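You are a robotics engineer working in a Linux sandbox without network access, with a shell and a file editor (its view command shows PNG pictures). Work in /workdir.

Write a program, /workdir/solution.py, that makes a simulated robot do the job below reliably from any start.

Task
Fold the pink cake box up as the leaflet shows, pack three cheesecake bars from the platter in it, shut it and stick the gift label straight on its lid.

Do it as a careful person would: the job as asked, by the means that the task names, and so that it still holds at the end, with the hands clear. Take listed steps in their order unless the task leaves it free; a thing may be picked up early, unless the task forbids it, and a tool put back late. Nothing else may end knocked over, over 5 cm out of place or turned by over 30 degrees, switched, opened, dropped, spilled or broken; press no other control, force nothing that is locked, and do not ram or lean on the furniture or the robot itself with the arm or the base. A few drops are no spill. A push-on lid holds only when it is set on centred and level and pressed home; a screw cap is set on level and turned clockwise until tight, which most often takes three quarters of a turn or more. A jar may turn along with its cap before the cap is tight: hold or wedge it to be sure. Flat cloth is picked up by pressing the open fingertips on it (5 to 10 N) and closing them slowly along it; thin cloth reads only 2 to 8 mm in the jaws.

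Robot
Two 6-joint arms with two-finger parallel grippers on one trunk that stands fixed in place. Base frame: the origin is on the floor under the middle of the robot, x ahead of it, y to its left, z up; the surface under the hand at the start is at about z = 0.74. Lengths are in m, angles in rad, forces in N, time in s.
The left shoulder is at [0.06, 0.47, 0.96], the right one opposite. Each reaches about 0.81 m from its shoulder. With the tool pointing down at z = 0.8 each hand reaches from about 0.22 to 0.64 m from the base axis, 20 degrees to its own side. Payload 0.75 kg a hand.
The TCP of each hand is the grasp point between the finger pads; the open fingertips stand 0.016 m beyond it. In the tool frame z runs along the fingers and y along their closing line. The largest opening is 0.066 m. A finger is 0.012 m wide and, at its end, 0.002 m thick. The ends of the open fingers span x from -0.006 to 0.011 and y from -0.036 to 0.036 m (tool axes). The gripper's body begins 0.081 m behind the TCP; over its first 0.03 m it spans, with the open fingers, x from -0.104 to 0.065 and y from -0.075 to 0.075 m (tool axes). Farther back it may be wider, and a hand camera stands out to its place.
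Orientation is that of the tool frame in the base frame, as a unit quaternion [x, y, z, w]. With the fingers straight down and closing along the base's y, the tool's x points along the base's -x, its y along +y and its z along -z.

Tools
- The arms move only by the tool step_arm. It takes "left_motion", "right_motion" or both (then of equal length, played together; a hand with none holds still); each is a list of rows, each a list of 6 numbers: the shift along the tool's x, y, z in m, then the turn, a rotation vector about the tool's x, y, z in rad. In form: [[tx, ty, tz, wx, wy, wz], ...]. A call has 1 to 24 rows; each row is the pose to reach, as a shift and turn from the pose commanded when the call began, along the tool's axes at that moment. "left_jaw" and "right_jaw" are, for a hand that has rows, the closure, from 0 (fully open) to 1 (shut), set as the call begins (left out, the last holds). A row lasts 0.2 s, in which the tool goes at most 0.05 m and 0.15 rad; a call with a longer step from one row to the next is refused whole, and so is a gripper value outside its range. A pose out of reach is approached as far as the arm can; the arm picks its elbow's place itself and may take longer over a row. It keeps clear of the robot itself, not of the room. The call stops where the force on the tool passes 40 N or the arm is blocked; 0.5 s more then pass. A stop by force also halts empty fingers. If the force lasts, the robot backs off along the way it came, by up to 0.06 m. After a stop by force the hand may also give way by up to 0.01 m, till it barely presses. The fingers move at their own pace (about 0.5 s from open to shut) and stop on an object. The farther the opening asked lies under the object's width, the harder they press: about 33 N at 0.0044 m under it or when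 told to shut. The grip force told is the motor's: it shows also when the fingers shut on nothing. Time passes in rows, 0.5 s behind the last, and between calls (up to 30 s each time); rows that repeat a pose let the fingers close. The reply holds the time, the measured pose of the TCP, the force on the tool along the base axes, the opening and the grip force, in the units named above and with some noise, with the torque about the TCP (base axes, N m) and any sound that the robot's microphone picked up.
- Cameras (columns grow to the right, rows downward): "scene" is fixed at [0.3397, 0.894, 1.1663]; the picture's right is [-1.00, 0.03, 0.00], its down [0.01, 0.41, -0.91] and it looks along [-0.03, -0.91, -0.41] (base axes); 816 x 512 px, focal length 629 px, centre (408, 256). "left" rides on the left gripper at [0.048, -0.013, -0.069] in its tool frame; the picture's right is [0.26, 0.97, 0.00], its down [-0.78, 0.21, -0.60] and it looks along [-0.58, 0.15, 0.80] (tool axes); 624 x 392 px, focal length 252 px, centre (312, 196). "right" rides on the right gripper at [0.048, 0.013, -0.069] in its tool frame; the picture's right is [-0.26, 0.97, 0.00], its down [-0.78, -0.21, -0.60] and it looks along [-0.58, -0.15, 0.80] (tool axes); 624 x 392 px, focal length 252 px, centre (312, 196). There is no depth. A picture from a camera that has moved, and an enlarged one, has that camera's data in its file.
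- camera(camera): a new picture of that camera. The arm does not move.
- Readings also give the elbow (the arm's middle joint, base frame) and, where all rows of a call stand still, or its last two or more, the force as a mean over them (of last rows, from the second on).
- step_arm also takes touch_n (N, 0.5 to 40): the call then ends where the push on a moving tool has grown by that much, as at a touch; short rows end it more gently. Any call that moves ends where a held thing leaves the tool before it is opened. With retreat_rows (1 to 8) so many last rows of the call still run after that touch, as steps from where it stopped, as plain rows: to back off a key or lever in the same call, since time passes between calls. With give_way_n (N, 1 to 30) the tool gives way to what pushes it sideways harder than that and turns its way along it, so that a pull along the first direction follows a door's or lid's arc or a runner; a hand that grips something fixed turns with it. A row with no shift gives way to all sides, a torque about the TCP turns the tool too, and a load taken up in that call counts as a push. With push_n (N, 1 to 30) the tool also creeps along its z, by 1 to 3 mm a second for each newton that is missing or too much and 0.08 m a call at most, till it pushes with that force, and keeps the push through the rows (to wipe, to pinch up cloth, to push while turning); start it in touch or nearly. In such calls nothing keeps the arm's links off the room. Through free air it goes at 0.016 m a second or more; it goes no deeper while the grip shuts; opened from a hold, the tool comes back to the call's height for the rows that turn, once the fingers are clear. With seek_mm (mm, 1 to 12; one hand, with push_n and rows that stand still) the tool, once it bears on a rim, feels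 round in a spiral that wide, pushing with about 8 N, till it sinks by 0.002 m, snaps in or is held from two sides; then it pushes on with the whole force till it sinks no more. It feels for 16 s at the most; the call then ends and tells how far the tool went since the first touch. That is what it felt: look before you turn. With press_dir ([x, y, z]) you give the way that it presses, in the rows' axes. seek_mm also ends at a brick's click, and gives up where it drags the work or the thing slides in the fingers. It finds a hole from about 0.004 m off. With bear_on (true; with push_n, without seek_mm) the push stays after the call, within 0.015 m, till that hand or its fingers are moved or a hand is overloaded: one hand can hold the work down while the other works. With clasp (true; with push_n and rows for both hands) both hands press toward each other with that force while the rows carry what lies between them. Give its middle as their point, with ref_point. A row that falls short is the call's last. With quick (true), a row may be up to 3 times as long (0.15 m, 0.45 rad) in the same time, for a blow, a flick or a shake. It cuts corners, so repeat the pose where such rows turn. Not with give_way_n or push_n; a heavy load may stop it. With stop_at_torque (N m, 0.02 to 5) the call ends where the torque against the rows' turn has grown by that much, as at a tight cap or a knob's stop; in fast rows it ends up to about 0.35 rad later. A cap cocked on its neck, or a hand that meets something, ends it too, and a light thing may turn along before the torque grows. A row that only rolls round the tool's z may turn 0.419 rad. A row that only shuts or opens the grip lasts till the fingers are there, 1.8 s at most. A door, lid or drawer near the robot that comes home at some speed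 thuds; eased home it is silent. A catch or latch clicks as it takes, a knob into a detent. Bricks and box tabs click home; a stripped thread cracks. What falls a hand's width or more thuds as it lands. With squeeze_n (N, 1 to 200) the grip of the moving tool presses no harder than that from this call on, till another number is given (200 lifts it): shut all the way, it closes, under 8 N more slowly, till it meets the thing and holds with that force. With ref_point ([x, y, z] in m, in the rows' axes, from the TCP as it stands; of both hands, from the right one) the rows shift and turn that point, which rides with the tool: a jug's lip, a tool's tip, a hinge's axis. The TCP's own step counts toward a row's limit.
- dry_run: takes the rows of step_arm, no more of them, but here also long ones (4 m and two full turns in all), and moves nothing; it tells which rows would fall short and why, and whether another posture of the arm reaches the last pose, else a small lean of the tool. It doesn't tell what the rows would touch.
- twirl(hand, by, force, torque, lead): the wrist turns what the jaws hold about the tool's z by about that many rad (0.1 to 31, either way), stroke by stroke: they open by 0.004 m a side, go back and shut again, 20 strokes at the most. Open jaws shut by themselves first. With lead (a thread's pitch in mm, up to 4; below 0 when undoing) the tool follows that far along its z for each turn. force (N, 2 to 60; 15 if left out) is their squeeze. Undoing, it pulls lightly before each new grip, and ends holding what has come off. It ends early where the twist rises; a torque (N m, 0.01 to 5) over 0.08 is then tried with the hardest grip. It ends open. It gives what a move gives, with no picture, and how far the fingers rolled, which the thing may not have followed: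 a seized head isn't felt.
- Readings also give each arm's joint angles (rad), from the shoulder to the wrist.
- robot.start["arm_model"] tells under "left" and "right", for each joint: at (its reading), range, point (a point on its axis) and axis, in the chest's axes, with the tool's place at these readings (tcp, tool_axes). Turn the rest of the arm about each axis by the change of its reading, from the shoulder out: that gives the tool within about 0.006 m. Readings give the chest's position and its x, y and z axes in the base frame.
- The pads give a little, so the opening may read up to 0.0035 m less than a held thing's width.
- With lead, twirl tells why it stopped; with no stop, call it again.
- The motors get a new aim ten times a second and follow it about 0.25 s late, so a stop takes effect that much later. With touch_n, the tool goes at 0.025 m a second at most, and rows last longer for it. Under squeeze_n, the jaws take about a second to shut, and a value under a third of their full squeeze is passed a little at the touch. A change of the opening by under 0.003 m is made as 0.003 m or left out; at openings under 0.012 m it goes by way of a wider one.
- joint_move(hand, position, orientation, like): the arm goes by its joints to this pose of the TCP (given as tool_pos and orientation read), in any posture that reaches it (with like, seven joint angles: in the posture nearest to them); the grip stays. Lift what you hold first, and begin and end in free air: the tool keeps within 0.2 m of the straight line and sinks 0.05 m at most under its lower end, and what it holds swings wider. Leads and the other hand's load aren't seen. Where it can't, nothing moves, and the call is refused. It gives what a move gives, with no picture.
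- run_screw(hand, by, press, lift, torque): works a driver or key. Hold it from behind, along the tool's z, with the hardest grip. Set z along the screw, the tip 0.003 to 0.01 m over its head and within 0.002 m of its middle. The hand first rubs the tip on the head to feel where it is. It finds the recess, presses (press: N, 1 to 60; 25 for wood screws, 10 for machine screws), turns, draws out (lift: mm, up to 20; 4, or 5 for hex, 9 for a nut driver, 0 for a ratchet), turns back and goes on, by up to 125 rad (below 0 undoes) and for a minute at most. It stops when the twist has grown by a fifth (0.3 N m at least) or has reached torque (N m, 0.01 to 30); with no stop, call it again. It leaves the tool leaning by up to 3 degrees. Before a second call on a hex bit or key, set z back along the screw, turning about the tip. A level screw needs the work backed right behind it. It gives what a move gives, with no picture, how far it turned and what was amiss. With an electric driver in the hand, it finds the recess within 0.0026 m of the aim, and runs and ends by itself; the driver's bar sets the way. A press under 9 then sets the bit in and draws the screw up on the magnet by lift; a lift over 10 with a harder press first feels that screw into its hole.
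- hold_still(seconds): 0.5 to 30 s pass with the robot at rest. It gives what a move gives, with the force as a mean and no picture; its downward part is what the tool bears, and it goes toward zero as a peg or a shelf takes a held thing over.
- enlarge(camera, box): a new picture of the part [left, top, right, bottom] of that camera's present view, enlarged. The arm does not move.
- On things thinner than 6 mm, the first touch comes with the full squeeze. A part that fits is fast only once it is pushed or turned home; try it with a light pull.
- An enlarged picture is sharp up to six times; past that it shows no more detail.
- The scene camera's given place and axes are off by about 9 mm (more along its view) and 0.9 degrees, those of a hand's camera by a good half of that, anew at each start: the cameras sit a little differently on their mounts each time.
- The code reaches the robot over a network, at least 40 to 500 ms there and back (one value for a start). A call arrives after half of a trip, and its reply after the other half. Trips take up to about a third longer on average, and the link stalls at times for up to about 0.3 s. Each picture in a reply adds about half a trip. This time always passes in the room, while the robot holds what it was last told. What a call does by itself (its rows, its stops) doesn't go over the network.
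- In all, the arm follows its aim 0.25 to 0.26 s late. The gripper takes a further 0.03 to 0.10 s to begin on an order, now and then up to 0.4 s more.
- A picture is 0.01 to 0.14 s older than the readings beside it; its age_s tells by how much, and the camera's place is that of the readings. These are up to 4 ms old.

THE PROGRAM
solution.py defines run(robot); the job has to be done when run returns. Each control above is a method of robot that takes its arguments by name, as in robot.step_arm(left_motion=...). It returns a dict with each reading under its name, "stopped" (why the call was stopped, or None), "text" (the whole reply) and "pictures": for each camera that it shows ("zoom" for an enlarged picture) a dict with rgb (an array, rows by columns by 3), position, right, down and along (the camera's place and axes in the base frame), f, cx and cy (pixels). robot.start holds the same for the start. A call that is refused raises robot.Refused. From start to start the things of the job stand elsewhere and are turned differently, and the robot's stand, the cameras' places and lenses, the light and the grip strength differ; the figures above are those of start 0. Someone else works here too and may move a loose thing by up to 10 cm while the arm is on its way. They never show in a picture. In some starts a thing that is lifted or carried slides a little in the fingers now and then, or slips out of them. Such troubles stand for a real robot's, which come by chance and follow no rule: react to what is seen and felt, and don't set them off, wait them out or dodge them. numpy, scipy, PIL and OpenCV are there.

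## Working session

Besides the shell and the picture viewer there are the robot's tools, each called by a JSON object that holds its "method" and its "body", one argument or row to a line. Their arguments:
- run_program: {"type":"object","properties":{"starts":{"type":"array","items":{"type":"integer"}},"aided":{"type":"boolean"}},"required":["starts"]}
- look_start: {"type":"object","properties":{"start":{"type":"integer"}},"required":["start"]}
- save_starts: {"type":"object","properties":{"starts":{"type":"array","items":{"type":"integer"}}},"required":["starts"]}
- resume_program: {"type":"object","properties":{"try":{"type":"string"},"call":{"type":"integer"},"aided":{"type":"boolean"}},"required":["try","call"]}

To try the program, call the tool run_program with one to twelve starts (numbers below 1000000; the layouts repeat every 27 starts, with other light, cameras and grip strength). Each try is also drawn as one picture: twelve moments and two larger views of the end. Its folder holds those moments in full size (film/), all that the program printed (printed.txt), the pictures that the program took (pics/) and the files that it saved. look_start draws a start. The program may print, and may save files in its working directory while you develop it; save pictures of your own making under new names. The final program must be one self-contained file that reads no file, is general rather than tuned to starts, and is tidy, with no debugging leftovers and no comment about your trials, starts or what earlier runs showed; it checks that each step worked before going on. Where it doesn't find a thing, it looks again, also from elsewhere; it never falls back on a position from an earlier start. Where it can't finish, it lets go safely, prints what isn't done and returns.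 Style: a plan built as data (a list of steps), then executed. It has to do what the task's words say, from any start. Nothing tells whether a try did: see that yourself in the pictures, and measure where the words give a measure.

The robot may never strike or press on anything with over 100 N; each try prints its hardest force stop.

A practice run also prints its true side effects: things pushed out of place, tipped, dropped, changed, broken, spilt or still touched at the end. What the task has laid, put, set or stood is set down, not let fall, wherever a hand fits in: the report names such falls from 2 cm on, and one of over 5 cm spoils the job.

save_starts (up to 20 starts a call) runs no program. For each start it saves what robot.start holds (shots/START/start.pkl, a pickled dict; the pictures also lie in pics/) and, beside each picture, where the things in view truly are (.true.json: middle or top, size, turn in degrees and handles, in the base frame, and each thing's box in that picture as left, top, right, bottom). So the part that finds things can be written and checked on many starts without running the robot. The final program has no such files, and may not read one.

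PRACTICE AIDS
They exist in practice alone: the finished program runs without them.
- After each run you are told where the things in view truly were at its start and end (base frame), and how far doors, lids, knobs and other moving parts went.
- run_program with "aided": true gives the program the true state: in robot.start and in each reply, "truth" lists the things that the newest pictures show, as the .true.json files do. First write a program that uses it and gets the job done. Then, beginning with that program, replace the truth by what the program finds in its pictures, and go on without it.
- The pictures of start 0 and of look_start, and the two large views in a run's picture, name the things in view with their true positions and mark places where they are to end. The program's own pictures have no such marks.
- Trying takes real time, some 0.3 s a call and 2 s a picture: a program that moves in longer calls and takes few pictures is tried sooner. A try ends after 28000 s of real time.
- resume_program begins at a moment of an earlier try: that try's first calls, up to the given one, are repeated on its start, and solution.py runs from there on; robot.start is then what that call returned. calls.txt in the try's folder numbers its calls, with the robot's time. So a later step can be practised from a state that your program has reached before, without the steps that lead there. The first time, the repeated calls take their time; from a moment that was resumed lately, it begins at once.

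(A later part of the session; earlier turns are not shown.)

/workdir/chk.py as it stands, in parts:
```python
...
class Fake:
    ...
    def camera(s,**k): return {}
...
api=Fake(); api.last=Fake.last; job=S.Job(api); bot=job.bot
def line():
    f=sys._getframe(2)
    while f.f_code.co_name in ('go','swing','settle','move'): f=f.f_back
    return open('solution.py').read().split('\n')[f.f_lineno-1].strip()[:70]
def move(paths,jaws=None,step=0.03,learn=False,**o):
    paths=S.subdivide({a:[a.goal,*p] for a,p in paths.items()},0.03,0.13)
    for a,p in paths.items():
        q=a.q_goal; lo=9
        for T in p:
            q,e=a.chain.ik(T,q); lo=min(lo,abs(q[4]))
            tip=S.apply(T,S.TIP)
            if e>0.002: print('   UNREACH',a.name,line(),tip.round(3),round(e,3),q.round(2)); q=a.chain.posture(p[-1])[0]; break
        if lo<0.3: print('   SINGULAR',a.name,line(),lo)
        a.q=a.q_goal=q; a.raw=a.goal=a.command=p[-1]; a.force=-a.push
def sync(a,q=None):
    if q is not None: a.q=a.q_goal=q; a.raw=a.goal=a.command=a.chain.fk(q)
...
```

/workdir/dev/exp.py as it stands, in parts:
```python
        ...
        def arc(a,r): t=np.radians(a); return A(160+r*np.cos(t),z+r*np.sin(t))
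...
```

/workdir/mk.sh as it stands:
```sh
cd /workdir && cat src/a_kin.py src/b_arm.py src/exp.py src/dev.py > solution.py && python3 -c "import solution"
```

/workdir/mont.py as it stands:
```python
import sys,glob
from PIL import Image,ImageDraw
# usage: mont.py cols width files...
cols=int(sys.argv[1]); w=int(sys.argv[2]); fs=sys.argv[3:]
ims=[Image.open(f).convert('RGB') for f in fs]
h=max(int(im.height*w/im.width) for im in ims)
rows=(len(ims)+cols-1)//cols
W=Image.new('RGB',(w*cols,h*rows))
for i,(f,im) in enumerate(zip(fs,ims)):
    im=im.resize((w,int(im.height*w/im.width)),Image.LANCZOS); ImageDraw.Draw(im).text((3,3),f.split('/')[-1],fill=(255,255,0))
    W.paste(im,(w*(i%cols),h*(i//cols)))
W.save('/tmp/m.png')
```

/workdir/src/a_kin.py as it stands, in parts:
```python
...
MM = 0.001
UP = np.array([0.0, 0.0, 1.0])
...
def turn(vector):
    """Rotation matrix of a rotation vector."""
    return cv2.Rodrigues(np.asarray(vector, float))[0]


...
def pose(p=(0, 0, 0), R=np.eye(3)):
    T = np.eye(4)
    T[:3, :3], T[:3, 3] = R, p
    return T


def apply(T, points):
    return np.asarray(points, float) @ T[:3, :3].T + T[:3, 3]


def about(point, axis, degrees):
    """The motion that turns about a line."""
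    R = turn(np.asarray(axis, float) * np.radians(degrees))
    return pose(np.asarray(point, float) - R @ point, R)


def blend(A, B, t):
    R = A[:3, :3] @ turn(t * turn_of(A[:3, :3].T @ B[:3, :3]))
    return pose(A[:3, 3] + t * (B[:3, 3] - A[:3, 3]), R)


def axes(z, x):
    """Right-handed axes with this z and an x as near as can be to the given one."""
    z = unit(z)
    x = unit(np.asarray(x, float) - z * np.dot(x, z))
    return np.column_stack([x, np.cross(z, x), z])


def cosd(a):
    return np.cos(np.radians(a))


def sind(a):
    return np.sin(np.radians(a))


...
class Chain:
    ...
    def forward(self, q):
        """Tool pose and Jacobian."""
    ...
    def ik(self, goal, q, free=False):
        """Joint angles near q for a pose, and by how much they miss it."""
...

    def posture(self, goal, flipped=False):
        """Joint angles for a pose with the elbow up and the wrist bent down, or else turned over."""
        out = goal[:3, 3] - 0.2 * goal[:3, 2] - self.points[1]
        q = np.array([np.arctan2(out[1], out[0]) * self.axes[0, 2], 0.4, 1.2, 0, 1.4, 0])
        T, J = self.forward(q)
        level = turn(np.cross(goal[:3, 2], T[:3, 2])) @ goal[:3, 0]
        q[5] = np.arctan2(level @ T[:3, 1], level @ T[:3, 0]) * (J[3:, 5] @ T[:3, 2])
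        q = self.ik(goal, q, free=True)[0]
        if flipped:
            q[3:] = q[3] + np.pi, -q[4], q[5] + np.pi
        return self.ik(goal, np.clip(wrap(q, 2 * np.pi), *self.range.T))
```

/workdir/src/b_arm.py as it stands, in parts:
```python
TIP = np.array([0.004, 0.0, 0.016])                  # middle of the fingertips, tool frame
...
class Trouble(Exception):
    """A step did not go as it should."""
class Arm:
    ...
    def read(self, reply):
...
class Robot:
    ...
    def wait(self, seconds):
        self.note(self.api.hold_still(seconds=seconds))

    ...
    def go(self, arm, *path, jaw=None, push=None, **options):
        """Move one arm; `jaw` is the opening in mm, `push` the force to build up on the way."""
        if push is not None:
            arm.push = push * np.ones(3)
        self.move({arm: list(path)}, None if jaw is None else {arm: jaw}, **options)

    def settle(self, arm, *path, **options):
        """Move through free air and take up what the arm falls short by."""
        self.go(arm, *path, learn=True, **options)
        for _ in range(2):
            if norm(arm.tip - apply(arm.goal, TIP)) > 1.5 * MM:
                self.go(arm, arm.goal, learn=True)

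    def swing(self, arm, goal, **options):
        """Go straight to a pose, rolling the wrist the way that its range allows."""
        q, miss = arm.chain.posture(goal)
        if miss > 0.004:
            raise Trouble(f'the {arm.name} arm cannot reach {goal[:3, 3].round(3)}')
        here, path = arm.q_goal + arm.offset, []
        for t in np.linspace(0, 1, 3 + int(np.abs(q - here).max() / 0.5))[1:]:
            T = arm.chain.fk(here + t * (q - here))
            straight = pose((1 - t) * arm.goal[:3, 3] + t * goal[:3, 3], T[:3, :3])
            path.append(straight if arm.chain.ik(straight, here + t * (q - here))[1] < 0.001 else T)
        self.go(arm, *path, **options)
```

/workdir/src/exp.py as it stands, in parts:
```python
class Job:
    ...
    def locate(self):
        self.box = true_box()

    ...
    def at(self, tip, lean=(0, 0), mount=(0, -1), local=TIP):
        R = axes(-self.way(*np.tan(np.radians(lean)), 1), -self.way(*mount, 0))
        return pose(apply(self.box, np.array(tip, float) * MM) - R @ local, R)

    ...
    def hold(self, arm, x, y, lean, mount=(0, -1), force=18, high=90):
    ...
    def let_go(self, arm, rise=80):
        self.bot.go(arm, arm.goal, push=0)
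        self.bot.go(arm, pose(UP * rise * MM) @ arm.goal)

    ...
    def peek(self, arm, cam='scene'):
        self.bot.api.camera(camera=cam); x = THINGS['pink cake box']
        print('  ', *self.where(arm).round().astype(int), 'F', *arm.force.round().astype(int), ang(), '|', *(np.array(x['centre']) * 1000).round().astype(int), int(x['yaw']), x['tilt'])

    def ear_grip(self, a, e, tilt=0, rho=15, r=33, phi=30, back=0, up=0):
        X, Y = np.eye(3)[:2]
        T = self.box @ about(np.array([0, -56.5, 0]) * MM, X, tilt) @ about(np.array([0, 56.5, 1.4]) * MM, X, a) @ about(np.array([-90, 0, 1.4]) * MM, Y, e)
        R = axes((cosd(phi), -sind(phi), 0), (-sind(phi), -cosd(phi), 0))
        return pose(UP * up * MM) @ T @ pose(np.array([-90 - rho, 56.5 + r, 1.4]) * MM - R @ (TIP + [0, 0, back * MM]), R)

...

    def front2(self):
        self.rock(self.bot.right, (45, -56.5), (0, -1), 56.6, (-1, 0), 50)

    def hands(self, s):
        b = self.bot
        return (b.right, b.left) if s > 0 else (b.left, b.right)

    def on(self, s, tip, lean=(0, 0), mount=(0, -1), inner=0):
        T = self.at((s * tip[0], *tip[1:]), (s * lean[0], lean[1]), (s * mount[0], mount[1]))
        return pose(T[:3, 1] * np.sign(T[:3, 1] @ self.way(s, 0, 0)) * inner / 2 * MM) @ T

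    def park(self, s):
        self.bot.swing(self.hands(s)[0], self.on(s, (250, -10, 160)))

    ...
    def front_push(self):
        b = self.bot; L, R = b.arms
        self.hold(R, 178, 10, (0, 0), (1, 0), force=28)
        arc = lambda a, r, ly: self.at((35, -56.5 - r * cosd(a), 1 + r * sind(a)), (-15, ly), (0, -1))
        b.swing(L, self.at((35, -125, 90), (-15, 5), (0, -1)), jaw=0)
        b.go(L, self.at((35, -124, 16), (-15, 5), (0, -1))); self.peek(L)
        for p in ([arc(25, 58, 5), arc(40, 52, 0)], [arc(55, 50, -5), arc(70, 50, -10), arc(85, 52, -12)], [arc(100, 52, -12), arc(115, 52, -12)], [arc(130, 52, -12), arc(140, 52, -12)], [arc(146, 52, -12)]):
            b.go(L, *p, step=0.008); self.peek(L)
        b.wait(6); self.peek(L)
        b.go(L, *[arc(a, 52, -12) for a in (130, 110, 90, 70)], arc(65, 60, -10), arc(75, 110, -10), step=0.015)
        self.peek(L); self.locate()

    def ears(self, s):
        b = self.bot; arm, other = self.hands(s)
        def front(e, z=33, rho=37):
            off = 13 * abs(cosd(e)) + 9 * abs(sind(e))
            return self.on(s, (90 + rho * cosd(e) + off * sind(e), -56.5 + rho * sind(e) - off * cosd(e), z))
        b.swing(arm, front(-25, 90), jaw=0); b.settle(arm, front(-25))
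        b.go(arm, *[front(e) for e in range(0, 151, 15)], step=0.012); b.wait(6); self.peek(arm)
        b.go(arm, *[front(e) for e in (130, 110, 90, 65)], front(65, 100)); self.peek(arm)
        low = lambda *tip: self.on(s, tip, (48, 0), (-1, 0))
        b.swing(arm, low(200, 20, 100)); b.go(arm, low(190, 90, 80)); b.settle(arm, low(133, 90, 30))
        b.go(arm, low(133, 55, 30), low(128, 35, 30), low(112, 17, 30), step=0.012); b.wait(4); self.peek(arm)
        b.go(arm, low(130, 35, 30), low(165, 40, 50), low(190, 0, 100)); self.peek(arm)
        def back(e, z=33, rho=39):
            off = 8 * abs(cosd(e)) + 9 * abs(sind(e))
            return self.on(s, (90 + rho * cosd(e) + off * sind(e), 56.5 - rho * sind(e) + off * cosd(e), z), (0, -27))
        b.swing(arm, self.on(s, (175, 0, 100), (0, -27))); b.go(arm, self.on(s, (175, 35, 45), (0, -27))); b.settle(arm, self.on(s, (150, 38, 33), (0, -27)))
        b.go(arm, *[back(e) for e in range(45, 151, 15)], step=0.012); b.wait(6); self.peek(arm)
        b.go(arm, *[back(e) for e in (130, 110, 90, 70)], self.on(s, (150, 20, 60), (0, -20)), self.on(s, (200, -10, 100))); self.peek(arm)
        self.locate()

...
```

```bash
cd /workdir; python3 - <<'E'
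s=open('src/exp.py').read()
a=s.index("    def ear_grip(")
b=s.index("    def front2(")
s=s[:a]+'''    def back_ear(self, s, e, a=90, tilt=0, back=0, up=0, rho=17, r=36, phi=36):
        X, Y = np.eye(3)[:2]
        T = self.box @ about(np.array([0, -56.5, 0]) * MM, X, tilt) @ about(np.array([0, 56.5, 1.4]) * MM, X, a) @ about(np.array([s * 90, 0, 1.4]) * MM, Y, -s * e)
        R = axes((-s * cosd(phi), -sind(phi), 0), (s * sind(phi), -cosd(phi), 0))
        return pose(UP * up * MM) @ T @ pose(np.array([s * (90 + rho), 56.5 + r, 1.4]) * MM - R @ (TIP + [0, 0, back * MM]), R)

    def seesaw(self):
        b = self.bot; L, R = b.arms
        G = lambda **k: self.back_ear(-1, 20, 0, 30, **k)
        b.sync(L, L.chain.posture(G(back=70, up=130), True)[0])
        b.go(L, G(back=70, up=30), jaw=66)
        b.swing(R, self.at((30, -92, 80), (20, 18), (-1, 0)), jaw=0)
        b.go(R, self.at((30, -88, 42), (20, 18), (-1, 0)))
        b.go(R, self.at((30, -97, 25), (20, 18), (-1, 0)), self.at((30, -102, 5), (20, 18), (-1, 0)), step=0.008, push=-6 * UP)
        b.settle(L, G(back=60, up=-5))
        b.go(L, G(up=-5), step=0.015)
        b.go(L, *[G()] * 5, jaw=0, squeeze_n=200); self.peek(L); print(L.width)
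        b.go(R, self.at((30, -100, 50), (20, 5), (-1, 0)), self.at((220, -90, 140), (20, 5), (-1, 0)), push=0)

    def back_wall(self):
        b = self.bot; L, R = b.arms
        G = lambda a: self.back_ear(-1, np.clip(30 * (90 - a) / 60, -28, 28), a)
        b.go(L, G(45), step=0.01)
        b.go(L, *[G(x) for x in range(60, 151, 10)], push=-7 * UP, step=0.01)
        b.wait(6); self.peek(L)
        b.go(L, *[G(x) for x in (135, 120, 108)], self.back_ear(-1, -15), push=-5 * UP); self.peek(L)

    def fold_back_ear(self, s):
        b = self.bot; arm, other = self.hands(s)
        self.locate()
        self.hold(other, -s * 135, -22, (0, 0), (-s, 0), force=22)
        if s > 0:
            b.sync(arm, arm.chain.posture(self.back_ear(s, -9, back=60, up=100), True)[0])
            b.settle(arm, self.back_ear(s, -9, back=60), jaw=40)
            b.go(arm, self.back_ear(s, -9), step=0.015)
            b.go(arm, *[arm.goal] * 5, jaw=0, squeeze_n=200); self.peek(arm); print(arm.width)
        for es in ((0, 20, 40), (55, 70, 85), (100, 115, 130, 140)):
            b.go(arm, *[self.back_ear(s, e) for e in es], push=0); self.peek(arm, arm.name)
        b.wait(6); self.peek(arm)
        b.go(arm, *[self.back_ear(s, e) for e in (120, 100, 82)])
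        b.go(arm, *[arm.goal] * 2, jaw=20)
        b.go(arm, self.back_ear(s, 82, back=30, up=20), self.back_ear(s, 70, back=60, up=70)); self.peek(arm)
        b.sync(arm, arm.chain.posture(self.on(s, (200, -60, 200)))[0])
        self.let_go(other, 120); self.peek(arm); self.locate()

'''+s[b:]
s=s.replace("self.hold(R, 178, 10, (0, 0), (1, 0), force=28)","self.hold(R, 135, -22, (0, 0), (1, 0), force=25)")
s=s.replace("""        for p in ([arc(25, 58, 5), arc(40, 52, 0)], [arc(55, 50, -5), arc(70, 50, -10), arc(85, 52, -12)], [arc(100, 52, -12), arc(115, 52, -12)], [arc(130, 52, -12), arc(140, 52, -12)], [arc(146, 52, -12)]):
            b.go(L, *p, step=0.008); self.peek(L)
""","""        b.go(L, arc(25, 58, 5), arc(40, 52, 0), arc(55, 50, -5), arc(70, 50, -10), *[arc(a, 52, -12) for a in (85, 100, 115, 130, 146)], step=0.008)
""").replace("self.hold(R, 135, -22, (0, 0), (1, 0), force=25)","self.hold(R, 135, 0, (10, 0), (1, 0), force=25)")
a=s.index("    def ears(")
s=s[:a]+'''    def fold_front_ear(self, s):
        b = self.bot; arm, other = self.hands(s)
        if s > 0:
            self.let_go(arm, 120); self.hold(other, -s * 135, -22, (0, 0), (-s, 0), force=22)
        G = lambda e, z=36, rho=30: self.on(s, (90 + rho * cosd(e), -57.5 + rho * sind(e), z), (0, 0), (-cosd(e), -sind(e)))
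        b.swing(arm, G(0, 100), jaw=36); b.settle(arm, G(0, 75)); b.go(arm, G(0))
        b.go(arm, *[arm.goal] * 5, jaw=0, squeeze_n=200); self.peek(arm, arm.name); print(arm.width)
        for es in ((20, 40), (55, 70, 85), (100, 115, 130, 138)):
            b.go(arm, *[G(e) for e in es]); self.peek(arm, arm.name)
        b.wait(6); self.peek(arm, arm.name)
        b.go(arm, *[G(e) for e in (120, 100, 82)])
        b.go(arm, *[arm.goal] * 2, jaw=20)
        b.go(arm, G(82, 110)); self.peek(arm); self.locate()

    def lift_side(self, s):
        b = self.bot; arm, other = self.hands(s)
        if other.push.any(): self.let_go(other, 110)
        if arm.push.any(): self.let_go(arm, 110)
        self.park(s)
        self.hold(other, -s * 45, -25, (-s * 20, 0), (-s, 0), force=22, high=110)
        P = lambda x, z, w=0, lean=0: self.on(s, (x, -8, z), (lean, 0), inner=-w)
        b.swing(arm, P(230, 60, 40), jaw=40); b.settle(arm, P(230, 8, 40))
        for p, w in (([(219, 9), (211, 22), (199, 34)], 40), ([(183, 42), (165, 42)], 30)):
            b.go(arm, *[P(*x, w) for x in p], jaw=w, step=0.008); self.peek(arm, arm.name)
        b.go(arm, *[P(160, 42)] * 5, jaw=0, squeeze_n=200); self.peek(arm, arm.name); print(arm.width)
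        def Q(o, lean):
            return P(93 + 66 * cosd(o) + 40 * sind(lean), 2 + 66 * sind(o) + 40 * cosd(lean), 0, lean)
        for p in (((10, -8), (20, -15), (35, -20)), ((50, -20), (65, -20)), ((80, -20), (90, -20))):
            b.go(arm, *[Q(*x) for x in p], step=0.01); self.peek(arm, arm.name)
        b.wait(3)
        b.go(arm, Q(75, -20), Q(55, -15)); b.go(arm, *[arm.goal] * 2, jaw=30)
        b.go(arm, P(110, 140, 0, -10)); self.peek(arm)

    def roll(self, s):
        b = self.bot; arm, other = self.hands(s)
        P = lambda x, z, w=0: self.on(s, (x, -8, z), inner=w)
        b.go(arm, P(185, 135), jaw=0); b.go(arm, P(170, 88))
        for p, w in (([(140, 88)], 0), ([(112, 92)], 22), ([(90, 92)], 44), ([(70, 90), (55, 80), (46, 68)], 64), ([(47, 48)], 58), ([(58, 31)], 42), ([(70, 24)], 27)):
            b.go(arm, *[P(*x, w) for x in p], jaw=w, step=0.01); self.peek(arm, arm.name)
        b.go(arm, *[P(90, 22)] * 5, jaw=0, squeeze_n=200); self.peek(arm, arm.name); print(arm.width)
        b.go(arm, *[arm.goal] * 3, jaw=30); self.peek(arm)

PLAN = [('setup',), ('shift', 0.36, 0, -90)] * 3 + [('front2',), ('side_rock', -1), ('side_rock', 1), ('park', -1), ('seesaw',), ('back_wall',), ('fold_back_ear', -1), ('fold_back_ear', 1), ('front_push',), ('fold_front_ear', -1), ('fold_front_ear', 1), ('lift_side', -1), ('roll', -1)]
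'''
s=s.replace("""        self.bot.api.camera(camera=cam); x""","""        self.bot.api.camera(camera=cam); x""")
open('src/exp.py','w').write(s)
c=open('chk.py').read()
c=c.replace("def move(paths","""HP=np.array([(x,y,z) for x in(-22,26) for y in(-75,75) for z in(-62,-85)]+[(62,y,z) for y in(-25,25) for z in(-65,-85)]+[(x,y,z) for x in(-104,-60) for y in(-21,21) for z in(-85,-120)])*.001
def move(paths""").replace("            tip=S.apply(T,S.TIP)\n","""            tip=S.apply(T,S.TIP); zz=min(zz,S.apply(T,HP)[:,2].min()-0.74)
""").replace("lo=9\n","lo=9; zz=9\n").replace("        if lo<0.3","        if zz<0.025: print('   LOW',a.name,line(),round(zz,3))\n        if lo<0.3")
open('chk.py','w').write(c)
E
sh mk.sh; python3 chk.py
```

```text
setup []
shift [0.36, 0, -90]
setup []
shift [0.36, 0, -90]
setup []
shift [0.36, 0, -90]
front2 []
   LOW right b.go(arm, *[A(pivot, w, x) for x in np.linspace(a - 9, a, 3)], push=-0 0.022
side_rock [-1]
side_rock [1]
park [-1]
seesaw []
back_wall []
   LOW left b.go(L, G(45), step=0.01) 0.023
   LOW left b.go(L, *[G(x) for x in range(60, 151, 10)], push=-7 * UP, step=0.01) 0.014
   LOW left b.go(L, *[G(x) for x in (135, 120, 108)], self.back_ear(-1, -15), push 0.017
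fold_back_ear [-1]
fold_back_ear [1]
front_push []
fold_front_ear [-1]
fold_front_ear [1]
lift_side [-1]
roll [-1]
```

{"method": "resume_program", "body": {
  "try": "runs/036_start5",
  "call": 118,
  "aided": true
}}

```text
start 5: the program crashed; ended at 338 s after 81 calls; force stops 0; side effects: cakebox left side is still touched; picture: runs/037_start5/film.png
truly, at the start (base frame, m): pink cake box middle [0.286, 0.003, 0.741], turned -90.0 degrees; cheesecake bar middle [0.465, 0.371, 0.758], turned 20.0 degrees; pink cake box inside top [0.29, 0.003, 0.743], turned -90.0 degrees; cheesecake bar middle [0.493, 0.299, 0.758], turned 25.0 degrees; cheesecake bar middle [0.436, 0.444, 0.758], turned 24.0 degrees; gift label middle [0.562, -0.331, 0.815], turned -124.0 degrees; platter middle [0.465, 0.371, 0.743], turned 22.0 degrees; pink cake box right outer wall middle [0.287, -0.122, 0.741], turned to -0.0 degrees (shut 90.0, open 0.0); pink cake box right wall top middle [0.287, -0.157, 0.741], turned to 0.0 degrees (shut 90.0, open 0.0); pink cake box right front ear middle [0.2, -0.112, 0.741], turned to -0.0 degrees (shut 90.0, open 0.0); pink cake box front wall middle [0.199, 0.003, 0.741], turned to -0.0 degrees (shut 90.0, open 0.0); pink cake box right back ear middle [0.373, -0.111, 0.741], turned to 0.0 degrees (shut 90.0, open 0.0); pink cake box back wall middle [0.374, 0.004, 0.741], turned to -0.0 degrees (shut 90.0, open 0.0); pink cake box right inner wall middle [0.287, -0.191, 0.741], turned to 0.0 degrees (shut 90.0, open 0.0); pink cake box right lid wing middle [0.462, -0.101, 0.741], turned to 0.0 degrees (shut 90.0, open 0.0); pink cake box left outer wall middle [0.286, 0.128, 0.741], turned to -0.0 degrees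 (shut 90.0, open 0.0)
truly, at the end (base frame, m): pink cake box middle [0.35, 0.012, 0.742], turned -102.0 degrees; cheesecake bar middle [0.465, 0.371, 0.758], turned 20.0 degrees; cheesecake bar middle [0.493, 0.299, 0.758], turned 25.0 degrees; cheesecake bar middle [0.436, 0.444, 0.758], turned 24.0 degrees; gift label middle [0.562, -0.331, 0.815], turned -124.0 degrees; pink cake box left outer wall middle [0.377, 0.134, 0.741], turned to -0.1 degrees (shut 90.0, open 0.0); pink cake box left wall top middle [0.385, 0.168, 0.741], turned to 0.8 degrees (shut 90.0, open 0.0); pink cake box right back ear middle [0.397, -0.116, 0.767], turned to -7.2 degrees (shut 90.0, open 0.0); pink cake box left inner wall middle [0.392, 0.199, 0.753], turned to 21.4 degrees (shut 90.0, open 0.0); pink cake box right outer wall middle [0.323, -0.11, 0.742], turned to 0.1 degrees (shut 90.0, open 0.0); pink cake box left back ear middle [0.419, 0.095, 0.78], turned to 76.2 degrees (shut 90.0, open 0.0); pink cake box right wall top middle [0.316, -0.144, 0.742], turned to 1.0 degrees (shut 90.0, open 0.0); pink cake box right lid wing middle [0.439, -0.116, 0.845], turned to -1.4 degrees (shut 90.0, open 0.0); pink cake box back wall middle [0.42, -0.004, 0.769], turned to 61.5 degrees (shut 90.0, open 0.0); pink cake box right inner wall middle [0.309, -0.175, 0.754], turned to 22.2 degrees (shut 90.0, open 0.0); pink cake box right front ear middle [0.247, -0.083, 0.759], turned to 0.0 degrees (shut 90.0, open 0.0)
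truly, parts that move: pink cake box right outer wall turns from 90 (shut) to 0 (open) degrees: -0 at the start, -8.8 to 0.6 on the way, 0.1 at the end; pink cake box right wall top turns from 90 (shut) to 0 (open) degrees: 0 at the start, -0.7 to 1.5 on the way, 1 at the end; pink cake box right front ear turns from 90 (shut) to 0 (open) degrees: -0 at the start, -0 to -0 on the way, 0 at the end; pink cake box front wall turns from 90 (shut) to 0 (open) degrees: -0 at the start, -0 to 46.3 on the way, 36.5 at the end; pink cake box right back ear turns from 90 (shut) to 0 (open) degrees: 0 at the start, -12.9 to 0.1 on the way, -7.2 at the end; pink cake box back wall turns from 90 (shut) to 0 (open) degrees: -0 at the start, -0.4 to 146.9 on the way, 61.5 at the end; pink cake box right inner wall turns from 90 (shut) to 0 (open) degrees: 0 at the start, 0 to 47.4 on the way, 22.2 at the end; pink cake box right lid wing turns from 90 (shut) to 0 (open) degrees: 0 at the start, -1.5 to 0.1 on the way, -1.4 at the end
)
== call 137 t=226 next 10:seesaw | FW=46 LIW=22 RIW=22 | ([0.365, 0.002, 0.742], -90.0, 0)
   -109 71 78 F 3 -1 -1 BW=2 FW=27 LBE=19 LIW=22 | 357 1 768 -89 28
0.0019
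== call 150 t=249 next 11:back_wall | BW=2 LBE=19 LIW=22 RIW=22 | ([0.357, 0.001, 0.768], -90.0, 28)
   -110 35 30 F 4 -4 5 BW=147 FW=36 LBE=-28 LIW=22 LOW=3 RIW=22 | 369 3 746 -90 3
   -108 63 37 F -3 0 5 BW=90 LBE=-3 LIW=22 LOW=3 RIW=22 | 350 11 746 -101 3
== call 157 t=267 next 12:fold_back_ear | BW=90 LBE=-3 LIW=22 LOW=3 RIW=22 | ([0.35, 0.011, 0.746], -101.0, 3)
  hold [135.  -23.9   3.3] [ 1.34357127  2.54208135 19.46911397]
   -103 47 37 F -1 1 1 LBE=40 LIW=21 RBE=-10 RIW=22 | 353 9 741 -102 0
   -87 39 38 F 1 -2 0 BW=91 LBE=85 LIW=21 RBE=-10 RIW=22 | 353 9 742 -102 0
   -68 44 39 F -1 -3 2 BW=90 LBE=138 L=-4 RBE=-10 RIW=22 | 351 10 742 -101 0
   -68 44 39 F -2 -3 4 BW=90 LBE=138 L=-4 RBE=-10 RIW=22 | 351 11 741 -101 0
   -115 -1 146 F 0 -2 -1 FW=36 LBE=76 RBE=-10 RIW=22 | 353 10 742 -102 0
   -197 -63 186 F 1 -1 -2 FW=36 RBE=-10 RIW=22 | 352 9 742 -102 0
== call 181 t=307 next 13:fold_back_ear | FW=36 RBE=-10 RIW=22 | ([0.352, 0.009, 0.742], -102.0, 0)
  hold [-134.3  -24.     4. ] [ 0.36001615 -1.00795058 19.8042275 ]
   99 59 43 F 0 0 0 BW=62 LBE=76 LIW=21 RBE=-7 RIW=22 | 350 12 742 -102 0
0.0
   97 45 43 F -2 -1 1 LBE=76 LIW=21 RBE=-7 RIW=22 | 350 12 742 -102 0
   88 38 40 F -1 -2 1 BW=62 LBE=76 LIW=21 RBE=-7 RIW=22 | 350 12 742 -102 0
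Traceback (most recent call last):
  File "solution.py", line 533, in run
    getattr(job, name)(*args)
    ~~~~~~~~~~~~~~~~~~^^^^^^^
  File "solution.py", line 399, in fold_back_ear
    b.go(arm, *[self.back_ear(s, e) for e in es], push=0); self.peek(arm, arm.name)
    ~~~~^^^^^^^^^^^^^^^^^^^^^^^^^^^^^^^^^^^^^^^^^^^^^^^^^
  File "solution.py", line 250, in go
    self.move({arm: list(path)}, None if jaw is None else {arm: jaw}, **options)
    ~~~~~~~~~^^^^^^^^^^^^^^^^^^^^^^^^^^^^^^^^^^^^^^^^^^^^^^^^^^^^^^^^^^^^^^^^^^^
  File "solution.py", line 225, in move
    plans = {arm: arm.lead(path) for arm, path in paths.items()}
                  ~~~~~~~~^^^^^^
  File "solution.py", line 175, in lead
    raise Trouble(f'the {self.name} arm cannot reach {T[:3, 3].round(3)}')
<run_path>.Trouble: the right arm cannot reach [ 0.376 -0.066  0.79 ]
```

```bash
cd /workdir; ls runs/037_start5/pics/*.png | tr '\n' ' '; python3 mont.py 2 640 $(ls runs/037_start5/pics/*scene.png | sed -n '4,7p')
```

```text
runs/037_start5/pics/172_right.png runs/037_start5/pics/188_scene.png runs/037_start5/pics/195_scene.png runs/037_start5/pics/197_scene.png runs/037_start5/pics/208_left.png runs/037_start5/pics/210_left.png runs/037_start5/pics/212_left.png runs/037_start5/pics/214_scene.png runs/037_start5/pics/218_scene.png runs/037_start5/pics/222_scene.png runs/037_start5/pics/238_scene.png runs/037_start5/pics/240_right.png runs/037_start5/pics/242_right.png 
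```

View /tmp/m.png

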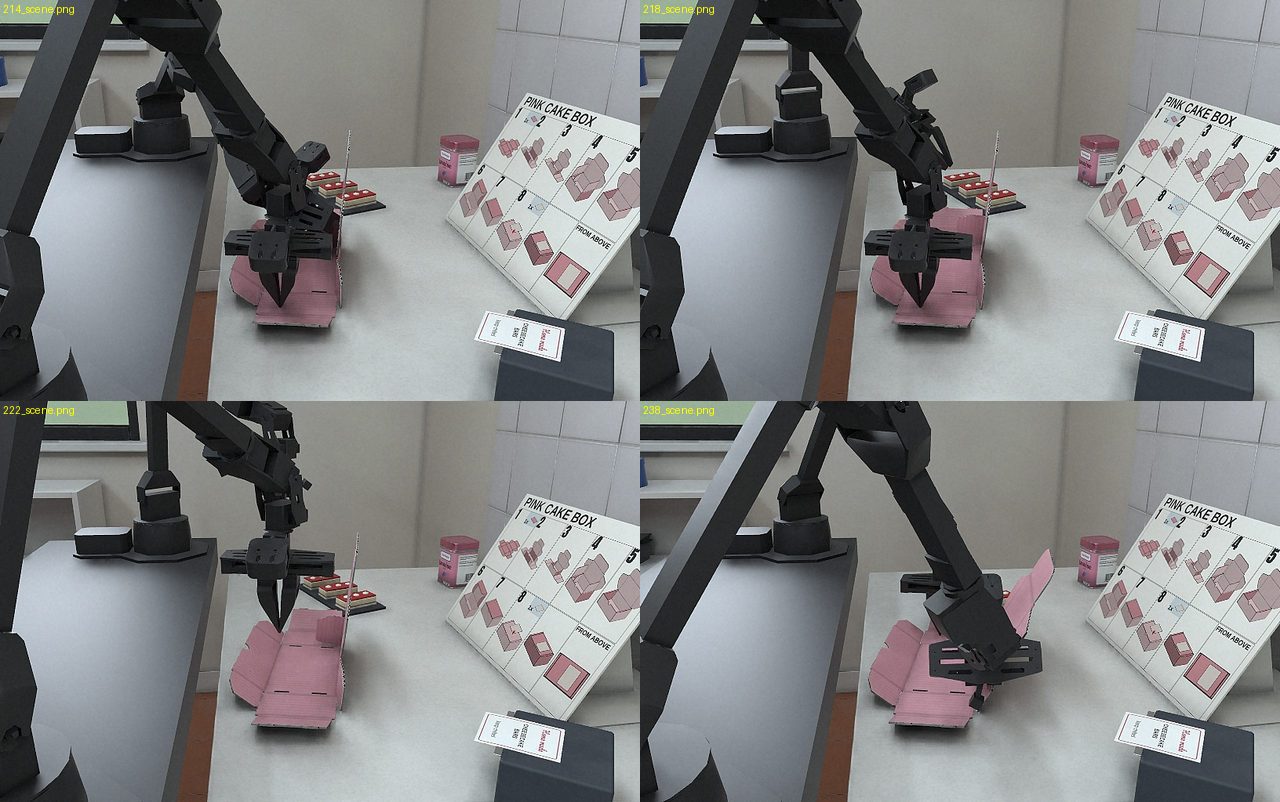

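```bash
cd /workdir; cat > dev/post.py <<'E'
import pickle,numpy as np,sys
sys.path.insert(0,'/workdir'); import solution as S
st=pickle.load(open('/workdir/shots/5/start.pkl','rb'))
class F: start=st
job=S.Job(F); L,R=job.bot.arms
def trace(arm,path,flip,show=True):
    q,e=arm.chain.posture(path[0],flip); Q=[]
    for A,B in zip(path,path[1:]):
        for t in np.linspace(0,1,5):
            q,e=arm.chain.ik(S.blend(A,B,t),q,free=True)
        Q.append(np.r_[q,e])
    Q=np.array(Q)
    print('flip',flip,'min',Q.min(0).round(2),'max',Q.max(0).round(2),'|q4|min',abs(Q[:,4]).min().round(2)); return Q
def box(x,y,yaw): job.box=S.pose([x,y,0.74],S.turn(S.UP*np.radians(yaw)))
if __name__=='__main__':
    print(L.chain.range.T)
    for yaw in (-80,-90,-102):
        box(0.355,0,yaw); print(yaw)
        for flip in (0,1):
            trace(L,[job.back_ear(-1,20,0,30)]+[job.back_ear(-1,np.clip(30*(90-a)/60,-28,28),a) for a in range(45,151,15)],flip)
        for flip in (0,1):
            trace(R,[job.back_ear(1,e) for e in range(-10,141,10)],flip)
E
python3 dev/post.py
```

```text
[[-3.05433 -1.81514  0.03491 -3.05433 -1.8326  -3.05433]
 [ 3.05433  1.22173  3.10669  3.05433  2.19911  3.05433]]
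-80
flip 0 min [ 0.47  0.54  1.82  1.38  0.54 -4.41  0.  ] max [ 0.82  0.7   2.26  2.92  0.82 -1.29  0.  ] |q4|min 0.54
flip 1 min [ 0.47  0.54  1.82 -1.76 -0.82 -1.27  0.  ] max [ 0.82  0.7   2.26 -0.22 -0.54  1.85  0.  ] |q4|min 0.54
flip 0 min [ 0.47  0.59  0.97  1.31  0.49 -4.16  0.  ] max [ 1.18  1.09  2.1   5.39  1.5  -2.24  0.  ] |q4|min 0.49
flip 1 min [ 0.47  0.59  0.97 -1.83 -1.5  -1.02  0.  ] max [ 1.18  1.09  2.1   2.25 -0.49  0.9   0.  ] |q4|min 0.49
-90
flip 0 min [ 0.46  0.58  1.57  1.16  0.56 -4.18  0.  ] max [ 0.7   0.8   2.17  2.45  0.97 -1.17  0.  ] |q4|min 0.56
flip 1 min [ 0.46  0.58  1.57 -1.98 -0.97 -1.04  0.  ] max [ 0.7   0.8   2.17 -0.69 -0.56  1.97  0.  ] |q4|min 0.56
flip 0 min [ 0.5   0.56  0.83  1.56  0.54 -4.11  0.  ] max [ 1.2   1.15  2.17  5.47  1.66 -2.39  0.  ] |q4|min 0.54
flip 1 min [ 0.5   0.56  0.83 -1.58 -1.66 -0.97  0.  ] max [ 1.2   1.15  2.17  2.33 -0.53  0.75  0.  ] |q4|min 0.53
-102
flip 0 min [ 0.46  0.64  1.22  0.98  0.61 -3.89  0.  ] max [ 0.6   0.96  2.    1.93  1.2  -1.06  0.  ] |q4|min 0.61
flip 1 min [ 0.46  0.64  1.22 -2.16 -1.2  -0.75  0.  ] max [ 0.6   0.96  2.   -1.22 -0.61  2.08  0.  ] |q4|min 0.61
flip 0 min [ 0.56  0.53  0.63  1.98  0.59 -4.05  0.  ] max [ 1.23  1.25  2.25  5.55  1.87 -2.62  0.  ] |q4|min 0.59
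flip 1 min [ 0.56  0.53  0.63 -1.16 -1.87 -0.91  0.  ] max [ 1.23  1.25  2.25  2.41 -0.59  0.52  0.  ] |q4|min 0.59
```

```bash
cd /workdir; python3 - <<'E'
s=open('src/a_kin.py').read()
s=s.replace('''    def posture(self''','''    def place(self, point, q):
        """The same wrist angles, with the first three joints set to bring the tool to a point."""
        for _ in range(12):
            T, J = self.forward(q)
            A = J[:3, :3]
            q = q + np.r_[np.linalg.solve(A.T @ A + 1e-3 * np.eye(3), A.T @ (point - T[:3, 3])), 0, 0, 0]
        return np.clip(q, *self.range.T)

    def posture(self''')
open('src/a_kin.py','w').write(s)
s=open('src/b_arm.py').read()
a=s.index("    def swing(")
s=s[:a]+'''    def swing(self, arm, goal, flipped=False, jaw=None):
        """Go straight to a pose, turning the wrist the way that its ranges allow."""
        q, miss = arm.chain.posture(goal, flipped)
        if miss > 0.004:
            raise Trouble(f'the {arm.name} arm cannot reach {goal[:3, 3].round(3)}')
        here = arm.q_goal + arm.offset
        path = [arm.chain.place((1 - t) * arm.goal[:3, 3] + t * goal[:3, 3], here + t * (q - here))
                for t in np.linspace(0, 1, 3 + int(np.abs(q - here).max() / 0.5))[1:-1]]
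        if here[4] * q[4] < 0:
            for stage in path + [q]:
                self.sync(arm, stage - arm.offset)
            path = []
        self.go(arm, *map(arm.chain.fk, path), goal, jaw=jaw)
'''
open('src/b_arm.py','w').write(s)
s=open('src/exp.py').read()
s=s.replace("b.sync(L, L.chain.posture(G(back=70, up=130), True)[0])","b.swing(L, G(back=90, up=100), True)")
s=s.replace("self.back_ear(-1, -15), push=-5 * UP)","self.back_ear(-1, -3), push=-5 * UP)")
s=s.replace("b.sync(arm, arm.chain.posture(self.back_ear(s, -9, back=60, up=100), True)[0])","self.park(s); b.swing(arm, self.back_ear(s, 10, back=120, up=60), True)")
s=s.replace("b.sync(arm, arm.chain.posture(self.on(s, (200, -60, 200)))[0])","b.go(arm, self.back_ear(s, 35, back=150, up=70)); self.park(s)")
s=s.replace("self.on(s, (250, -10, 160))","self.on(s, (250, -30, 160))")
open('src/exp.py','w').write(s)
E
sh mk.sh; python3 chk.py | grep -v '^[a-z]'; grep '== call' runs/037_start5/printed.txt | cut -c1-50
```

```text
   LOW right b.go(arm, *[A(pivot, w, x) for x in np.linspace(a - 9, a, 3)], push=-0 0.022
   LOW left b.go(L, G(45), step=0.01) 0.023
   LOW left b.go(L, *[G(x) for x in range(60, 151, 10)], push=-7 * UP, step=0.01) 0.014
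   LOW left b.go(L, *[G(x) for x in (135, 120, 108)], self.back_ear(-1, -3), push= 0.017
   SINGULAR left b.go(arm, self.back_ear(s, 35, back=150, up=70)); self.park(s) 0.16010985734780345
   SINGULAR right b.go(arm, self.back_ear(s, 35, back=150, up=70)); self.park(s) 0.16063751602561546
== call 135 t=224 next 9:park | FW=46 LIW=22 RIW=2
== call 137 t=226 next 10:seesaw | FW=46 LIW=22 RI
== call 150 t=249 next 11:back_wall | BW=2 LBE=19 
== call 157 t=267 next 12:fold_back_ear | BW=90 LB
== call 181 t=307 next 13:fold_back_ear | FW=36 RB
```

{"method": "resume_program", "body": {
  "try": "runs/037_start5",
  "call": 150,
  "aided": true
}}

```text
start 5: the program crashed; ended at 385 s after 78 calls; force stops 0; side effects: cakebox left side is still touched; picture: runs/038_start5/film.png
truly, at the start (base frame, m): pink cake box middle [0.286, 0.003, 0.741], turned -90.0 degrees; cheesecake bar middle [0.465, 0.371, 0.758], turned 20.0 degrees; pink cake box inside top [0.29, 0.003, 0.743], turned -90.0 degrees; cheesecake bar middle [0.493, 0.299, 0.758], turned 25.0 degrees; cheesecake bar middle [0.436, 0.444, 0.758], turned 24.0 degrees; gift label middle [0.562, -0.331, 0.815], turned -124.0 degrees; platter middle [0.465, 0.371, 0.743], turned 22.0 degrees; pink cake box right outer wall middle [0.287, -0.122, 0.741], turned to -0.0 degrees (shut 90.0, open 0.0); pink cake box right wall top middle [0.287, -0.157, 0.741], turned to 0.0 degrees (shut 90.0, open 0.0); pink cake box right front ear middle [0.2, -0.112, 0.741], turned to -0.0 degrees (shut 90.0, open 0.0); pink cake box front wall middle [0.199, 0.003, 0.741], turned to -0.0 degrees (shut 90.0, open 0.0); pink cake box right back ear middle [0.373, -0.111, 0.741], turned to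 0.0 degrees (shut 90.0, open 0.0); pink cake box back wall middle [0.374, 0.004, 0.741], turned to -0.0 degrees (shut 90.0, open 0.0); pink cake box right inner wall middle [0.287, -0.191, 0.741], turned to 0.0 degrees (shut 90.0, open 0.0); pink cake box right lid wing middle [0.462, -0.101, 0.741], turned to 0.0 degrees (shut 90.0, open 0.0); pink cake box left outer wall middle [0.286, 0.128, 0.741], turned to -0.0 degrees (shut 90.0, open 0.0)
truly, at the end (base frame, m): pink cake box middle [0.372, 0.0, 0.742], turned -93.0 degrees; cheesecake bar middle [0.465, 0.371, 0.758], turned 20.0 degrees; pink cake box inside top [0.376, 0.0, 0.743], turned -93.0 degrees; cheesecake bar middle [0.493, 0.299, 0.758], turned 25.0 degrees; cheesecake bar middle [0.436, 0.444, 0.758], turned 24.0 degrees; gift label middle [0.562, -0.331, 0.815], turned -124.0 degrees; pink cake box left outer wall middle [0.379, 0.125, 0.741], turned to -0.1 degrees (shut 90.0, open 0.0); pink cake box left wall top middle [0.381, 0.16, 0.741], turned to 0.9 degrees (shut 90.0, open 0.0); pink cake box left inner wall middle [0.383, 0.192, 0.753], turned to 21.4 degrees (shut 90.0, open 0.0); pink cake box left front ear middle [0.298, 0.12, 0.759], turned to 0.0 degrees (shut 90.0, open 0.0); pink cake box left back ear middle [0.412, 0.094, 0.774], turned to 77.3 degrees (shut 90.0, open 0.0); pink cake box left lid wing middle [0.445, 0.102, 0.859], turned to 0.2 degrees (shut 90.0, open 0.0); pink cake box front wall middle [0.29, 0.005, 0.76], turned to 36.6 degrees (shut 90.0, open 0.0); pink cake box right lid wing middle [0.433, -0.109, 0.859], turned to -0.5 degrees (shut 90.0, open 0.0); pink cake box back wall middle [0.431, -0.003, 0.773], turned to 85.2 degrees (shut 90.0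, open 0.0); pink cake box right inner wall middle [0.361, -0.191, 0.754], turned to 22.2 degrees (shut 90.0, open 0.0)
truly, parts that move: pink cake box right outer wall turns from 90 (shut) to 0 (open) degrees: -0 at the start, -7.8 to 0.6 on the way, 0 at the end; pink cake box right wall top turns from 90 (shut) to 0 (open) degrees: 0 at the start, -0.7 to 1.5 on the way, 1.2 at the end; pink cake box right front ear turns from 90 (shut) to 0 (open) degrees: -0 at the start, -0 to -0 on the way, 0 at the end; pink cake box front wall turns from 90 (shut) to 0 (open) degrees: -0 at the start, -0 to 46.2 on the way, 36.6 at the end; pink cake box right back ear turns from 90 (shut) to 0 (open) degrees: 0 at the start, -10.1 to 139.2 on the way, 81.9 at the end; pink cake box back wall turns from 90 (shut) to 0 (open) degrees: -0 at the start, -0.4 to 146.8 on the way, 85.2 at the end; pink cake box right inner wall turns from 90 (shut) to 0 (open) degrees: 0 at the start, 0 to 47.4 on the way, 22.2 at the end; pink cake box right lid wing turns from 90 (shut) to 0 (open) degrees: 0 at the start, -0.6 to 0.1 on the way, -0.5 at the end
orkdir/ck/249.40_0.4557_0.2800.pkl /workdir/ck/249.40_0.4558_0.2801.pkl
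   -109 35 30 F 3 -1 5 BW=147 FW=36 LBE=-28 LIW=22 LOW=3 RIW=22 | 369 3 746 -90 3
   -111 65 38 F -1 1 3 BW=92 FW=36 LIW=22 LOW=3 RIW=22 | 371 2 749 -92 4
== call 157 t=267 next 12:fold_back_ear | BW=92 FW=36 LIW=22 LOW=3 RIW=22 | ([0.371, 0.002, 0.749], -92.0, 4)
  hold [135.7 -22.5   3.5] [ 0.33049482  1.23676698 22.78763568]
   -103 47 38 F 0 -2 -2 BW=90 LBE=40 LIW=21 RBE=-10 RIW=22 | 375 1 742 -93 0
   -87 40 39 F 1 -2 0 BW=90 LBE=85 LIW=21 RBE=-10 RIW=22 | 376 1 742 -93 0
   -69 43 39 F -2 -3 4 BW=90 LBE=137 L=-2 RBE=-10 RIW=22 | 372 2 741 -92 0
   -69 43 39 F -1 -2 3 BW=90 LBE=138 L=-2 RBE=-10 RIW=22 | 372 2 741 -92 0
   -115 -1 145 F 1 -1 -2 FW=36 LBE=77 RBE=-10 RIW=22 | 375 1 742 -93 0
   -252 -27 161 F 0 0 -1 LIW=21 RBE=-10 RIW=22 | 374 1 742 -93 0
== call 191 t=318 next 13:fold_back_ear | LIW=21 RBE=-10 RIW=22 | ([0.374, 0.001, 0.742], -93.0, 0)
  hold [-136.   -22.6    4. ] [ 0.96146643 -0.02839431 24.98325416]
   106 60 36 F -2 -3 2 BW=90 LBE=77 LIW=21 RBE=-8 RIW=22 | 374 1 742 -93 0
0.0018
   103 45 36 F 2 2 -3 LBE=77 LIW=21 RBE=41 RIW=22 | 373 1 742 -93 0
   93 38 35 F 1 0 1 BW=89 LBE=77 LIW=21 RBE=85 | 373 1 742 -93 0
   77 43 35 F 0 -3 2 BW=89 LBE=77 LIW=21 L=-11 RBE=139 | 372 0 742 -93 0
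   77 43 35 F -2 -1 2 BW=89 LBE=77 LIW=21 L=-11 RBE=139 | 372 0 741 -93 0
   113 -8 142 F 0 2 -2 LBE=77 LIW=21 RBE=82 | 372 0 742 -93 0
   TEXT 228 step_arm ["right hand out of reach, approached as far as the arm can: row 5 (row 5: the arm can't take that pose from this posture; short by 0.017 m and 0.087 rad)"]
Traceback (most recent call last):
  File "solution.py", line 543, in run
    getattr(job, name)(*args)
    ~~~~~~~~~~~~~~~~~~^^^^^^^
  File "solution.py", line 414, in fold_back_ear
    b.go(arm, self.back_ear(s, 35, back=150, up=70)); self.park(s)
    ~~~~^^^^^^^^^^^^^^^^^^^^^^^^^^^^^^^^^^^^^^^^^^^^
  File "solution.py", line 258, in go
    self.move({arm: list(path)}, None if jaw is None else {arm: jaw}, **options)
    ~~~~~~~~~^^^^^^^^^^^^^^^^^^^^^^^^^^^^^^^^^^^^^^^^^^^^^^^^^^^^^^^^^^^^^^^^^^^
  File "solution.py", line 246, in move
    raise Trouble(f'a move fell short: {reply["stopped"] or "out of reach"}')
<run_path>.Trouble: a move fell short: out of reach
```

```bash
cd /workdir; python3 - <<'E'
s=open('src/exp.py').read()
s=s.replace("b.go(arm, self.back_ear(s, 35, back=150, up=70)); self.park(s)","b.swing(arm, self.on(s, (220, -80, 170)))")
s=s.replace("self.back_ear(s, 70, back=60, up=70)","self.back_ear(s, 75, back=70, up=50)")
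s=s.replace("""        for es in ((0, 20, 40), (55, 70, 85), (100, 115, 130, 140)):
            b.go(arm, *[self.back_ear(s, e) for e in es], push=0); self.peek(arm, arm.name)
""","""        b.go(arm, *[self.back_ear(s, e) for e in range(0, 141, 20)], push=0)
""")
open('src/exp.py','w').write(s)
E
sh mk.sh; python3 chk.py | grep -v '^[a-z]'
```

```text
   LOW right b.go(arm, *[A(pivot, w, x) for x in np.linspace(a - 9, a, 3)], push=-0 0.022
   LOW left b.go(L, G(45), step=0.01) 0.023
   LOW left b.go(L, *[G(x) for x in range(60, 151, 10)], push=-7 * UP, step=0.01) 0.014
   LOW left b.go(L, *[G(x) for x in (135, 120, 108)], self.back_ear(-1, -3), push= 0.017
```

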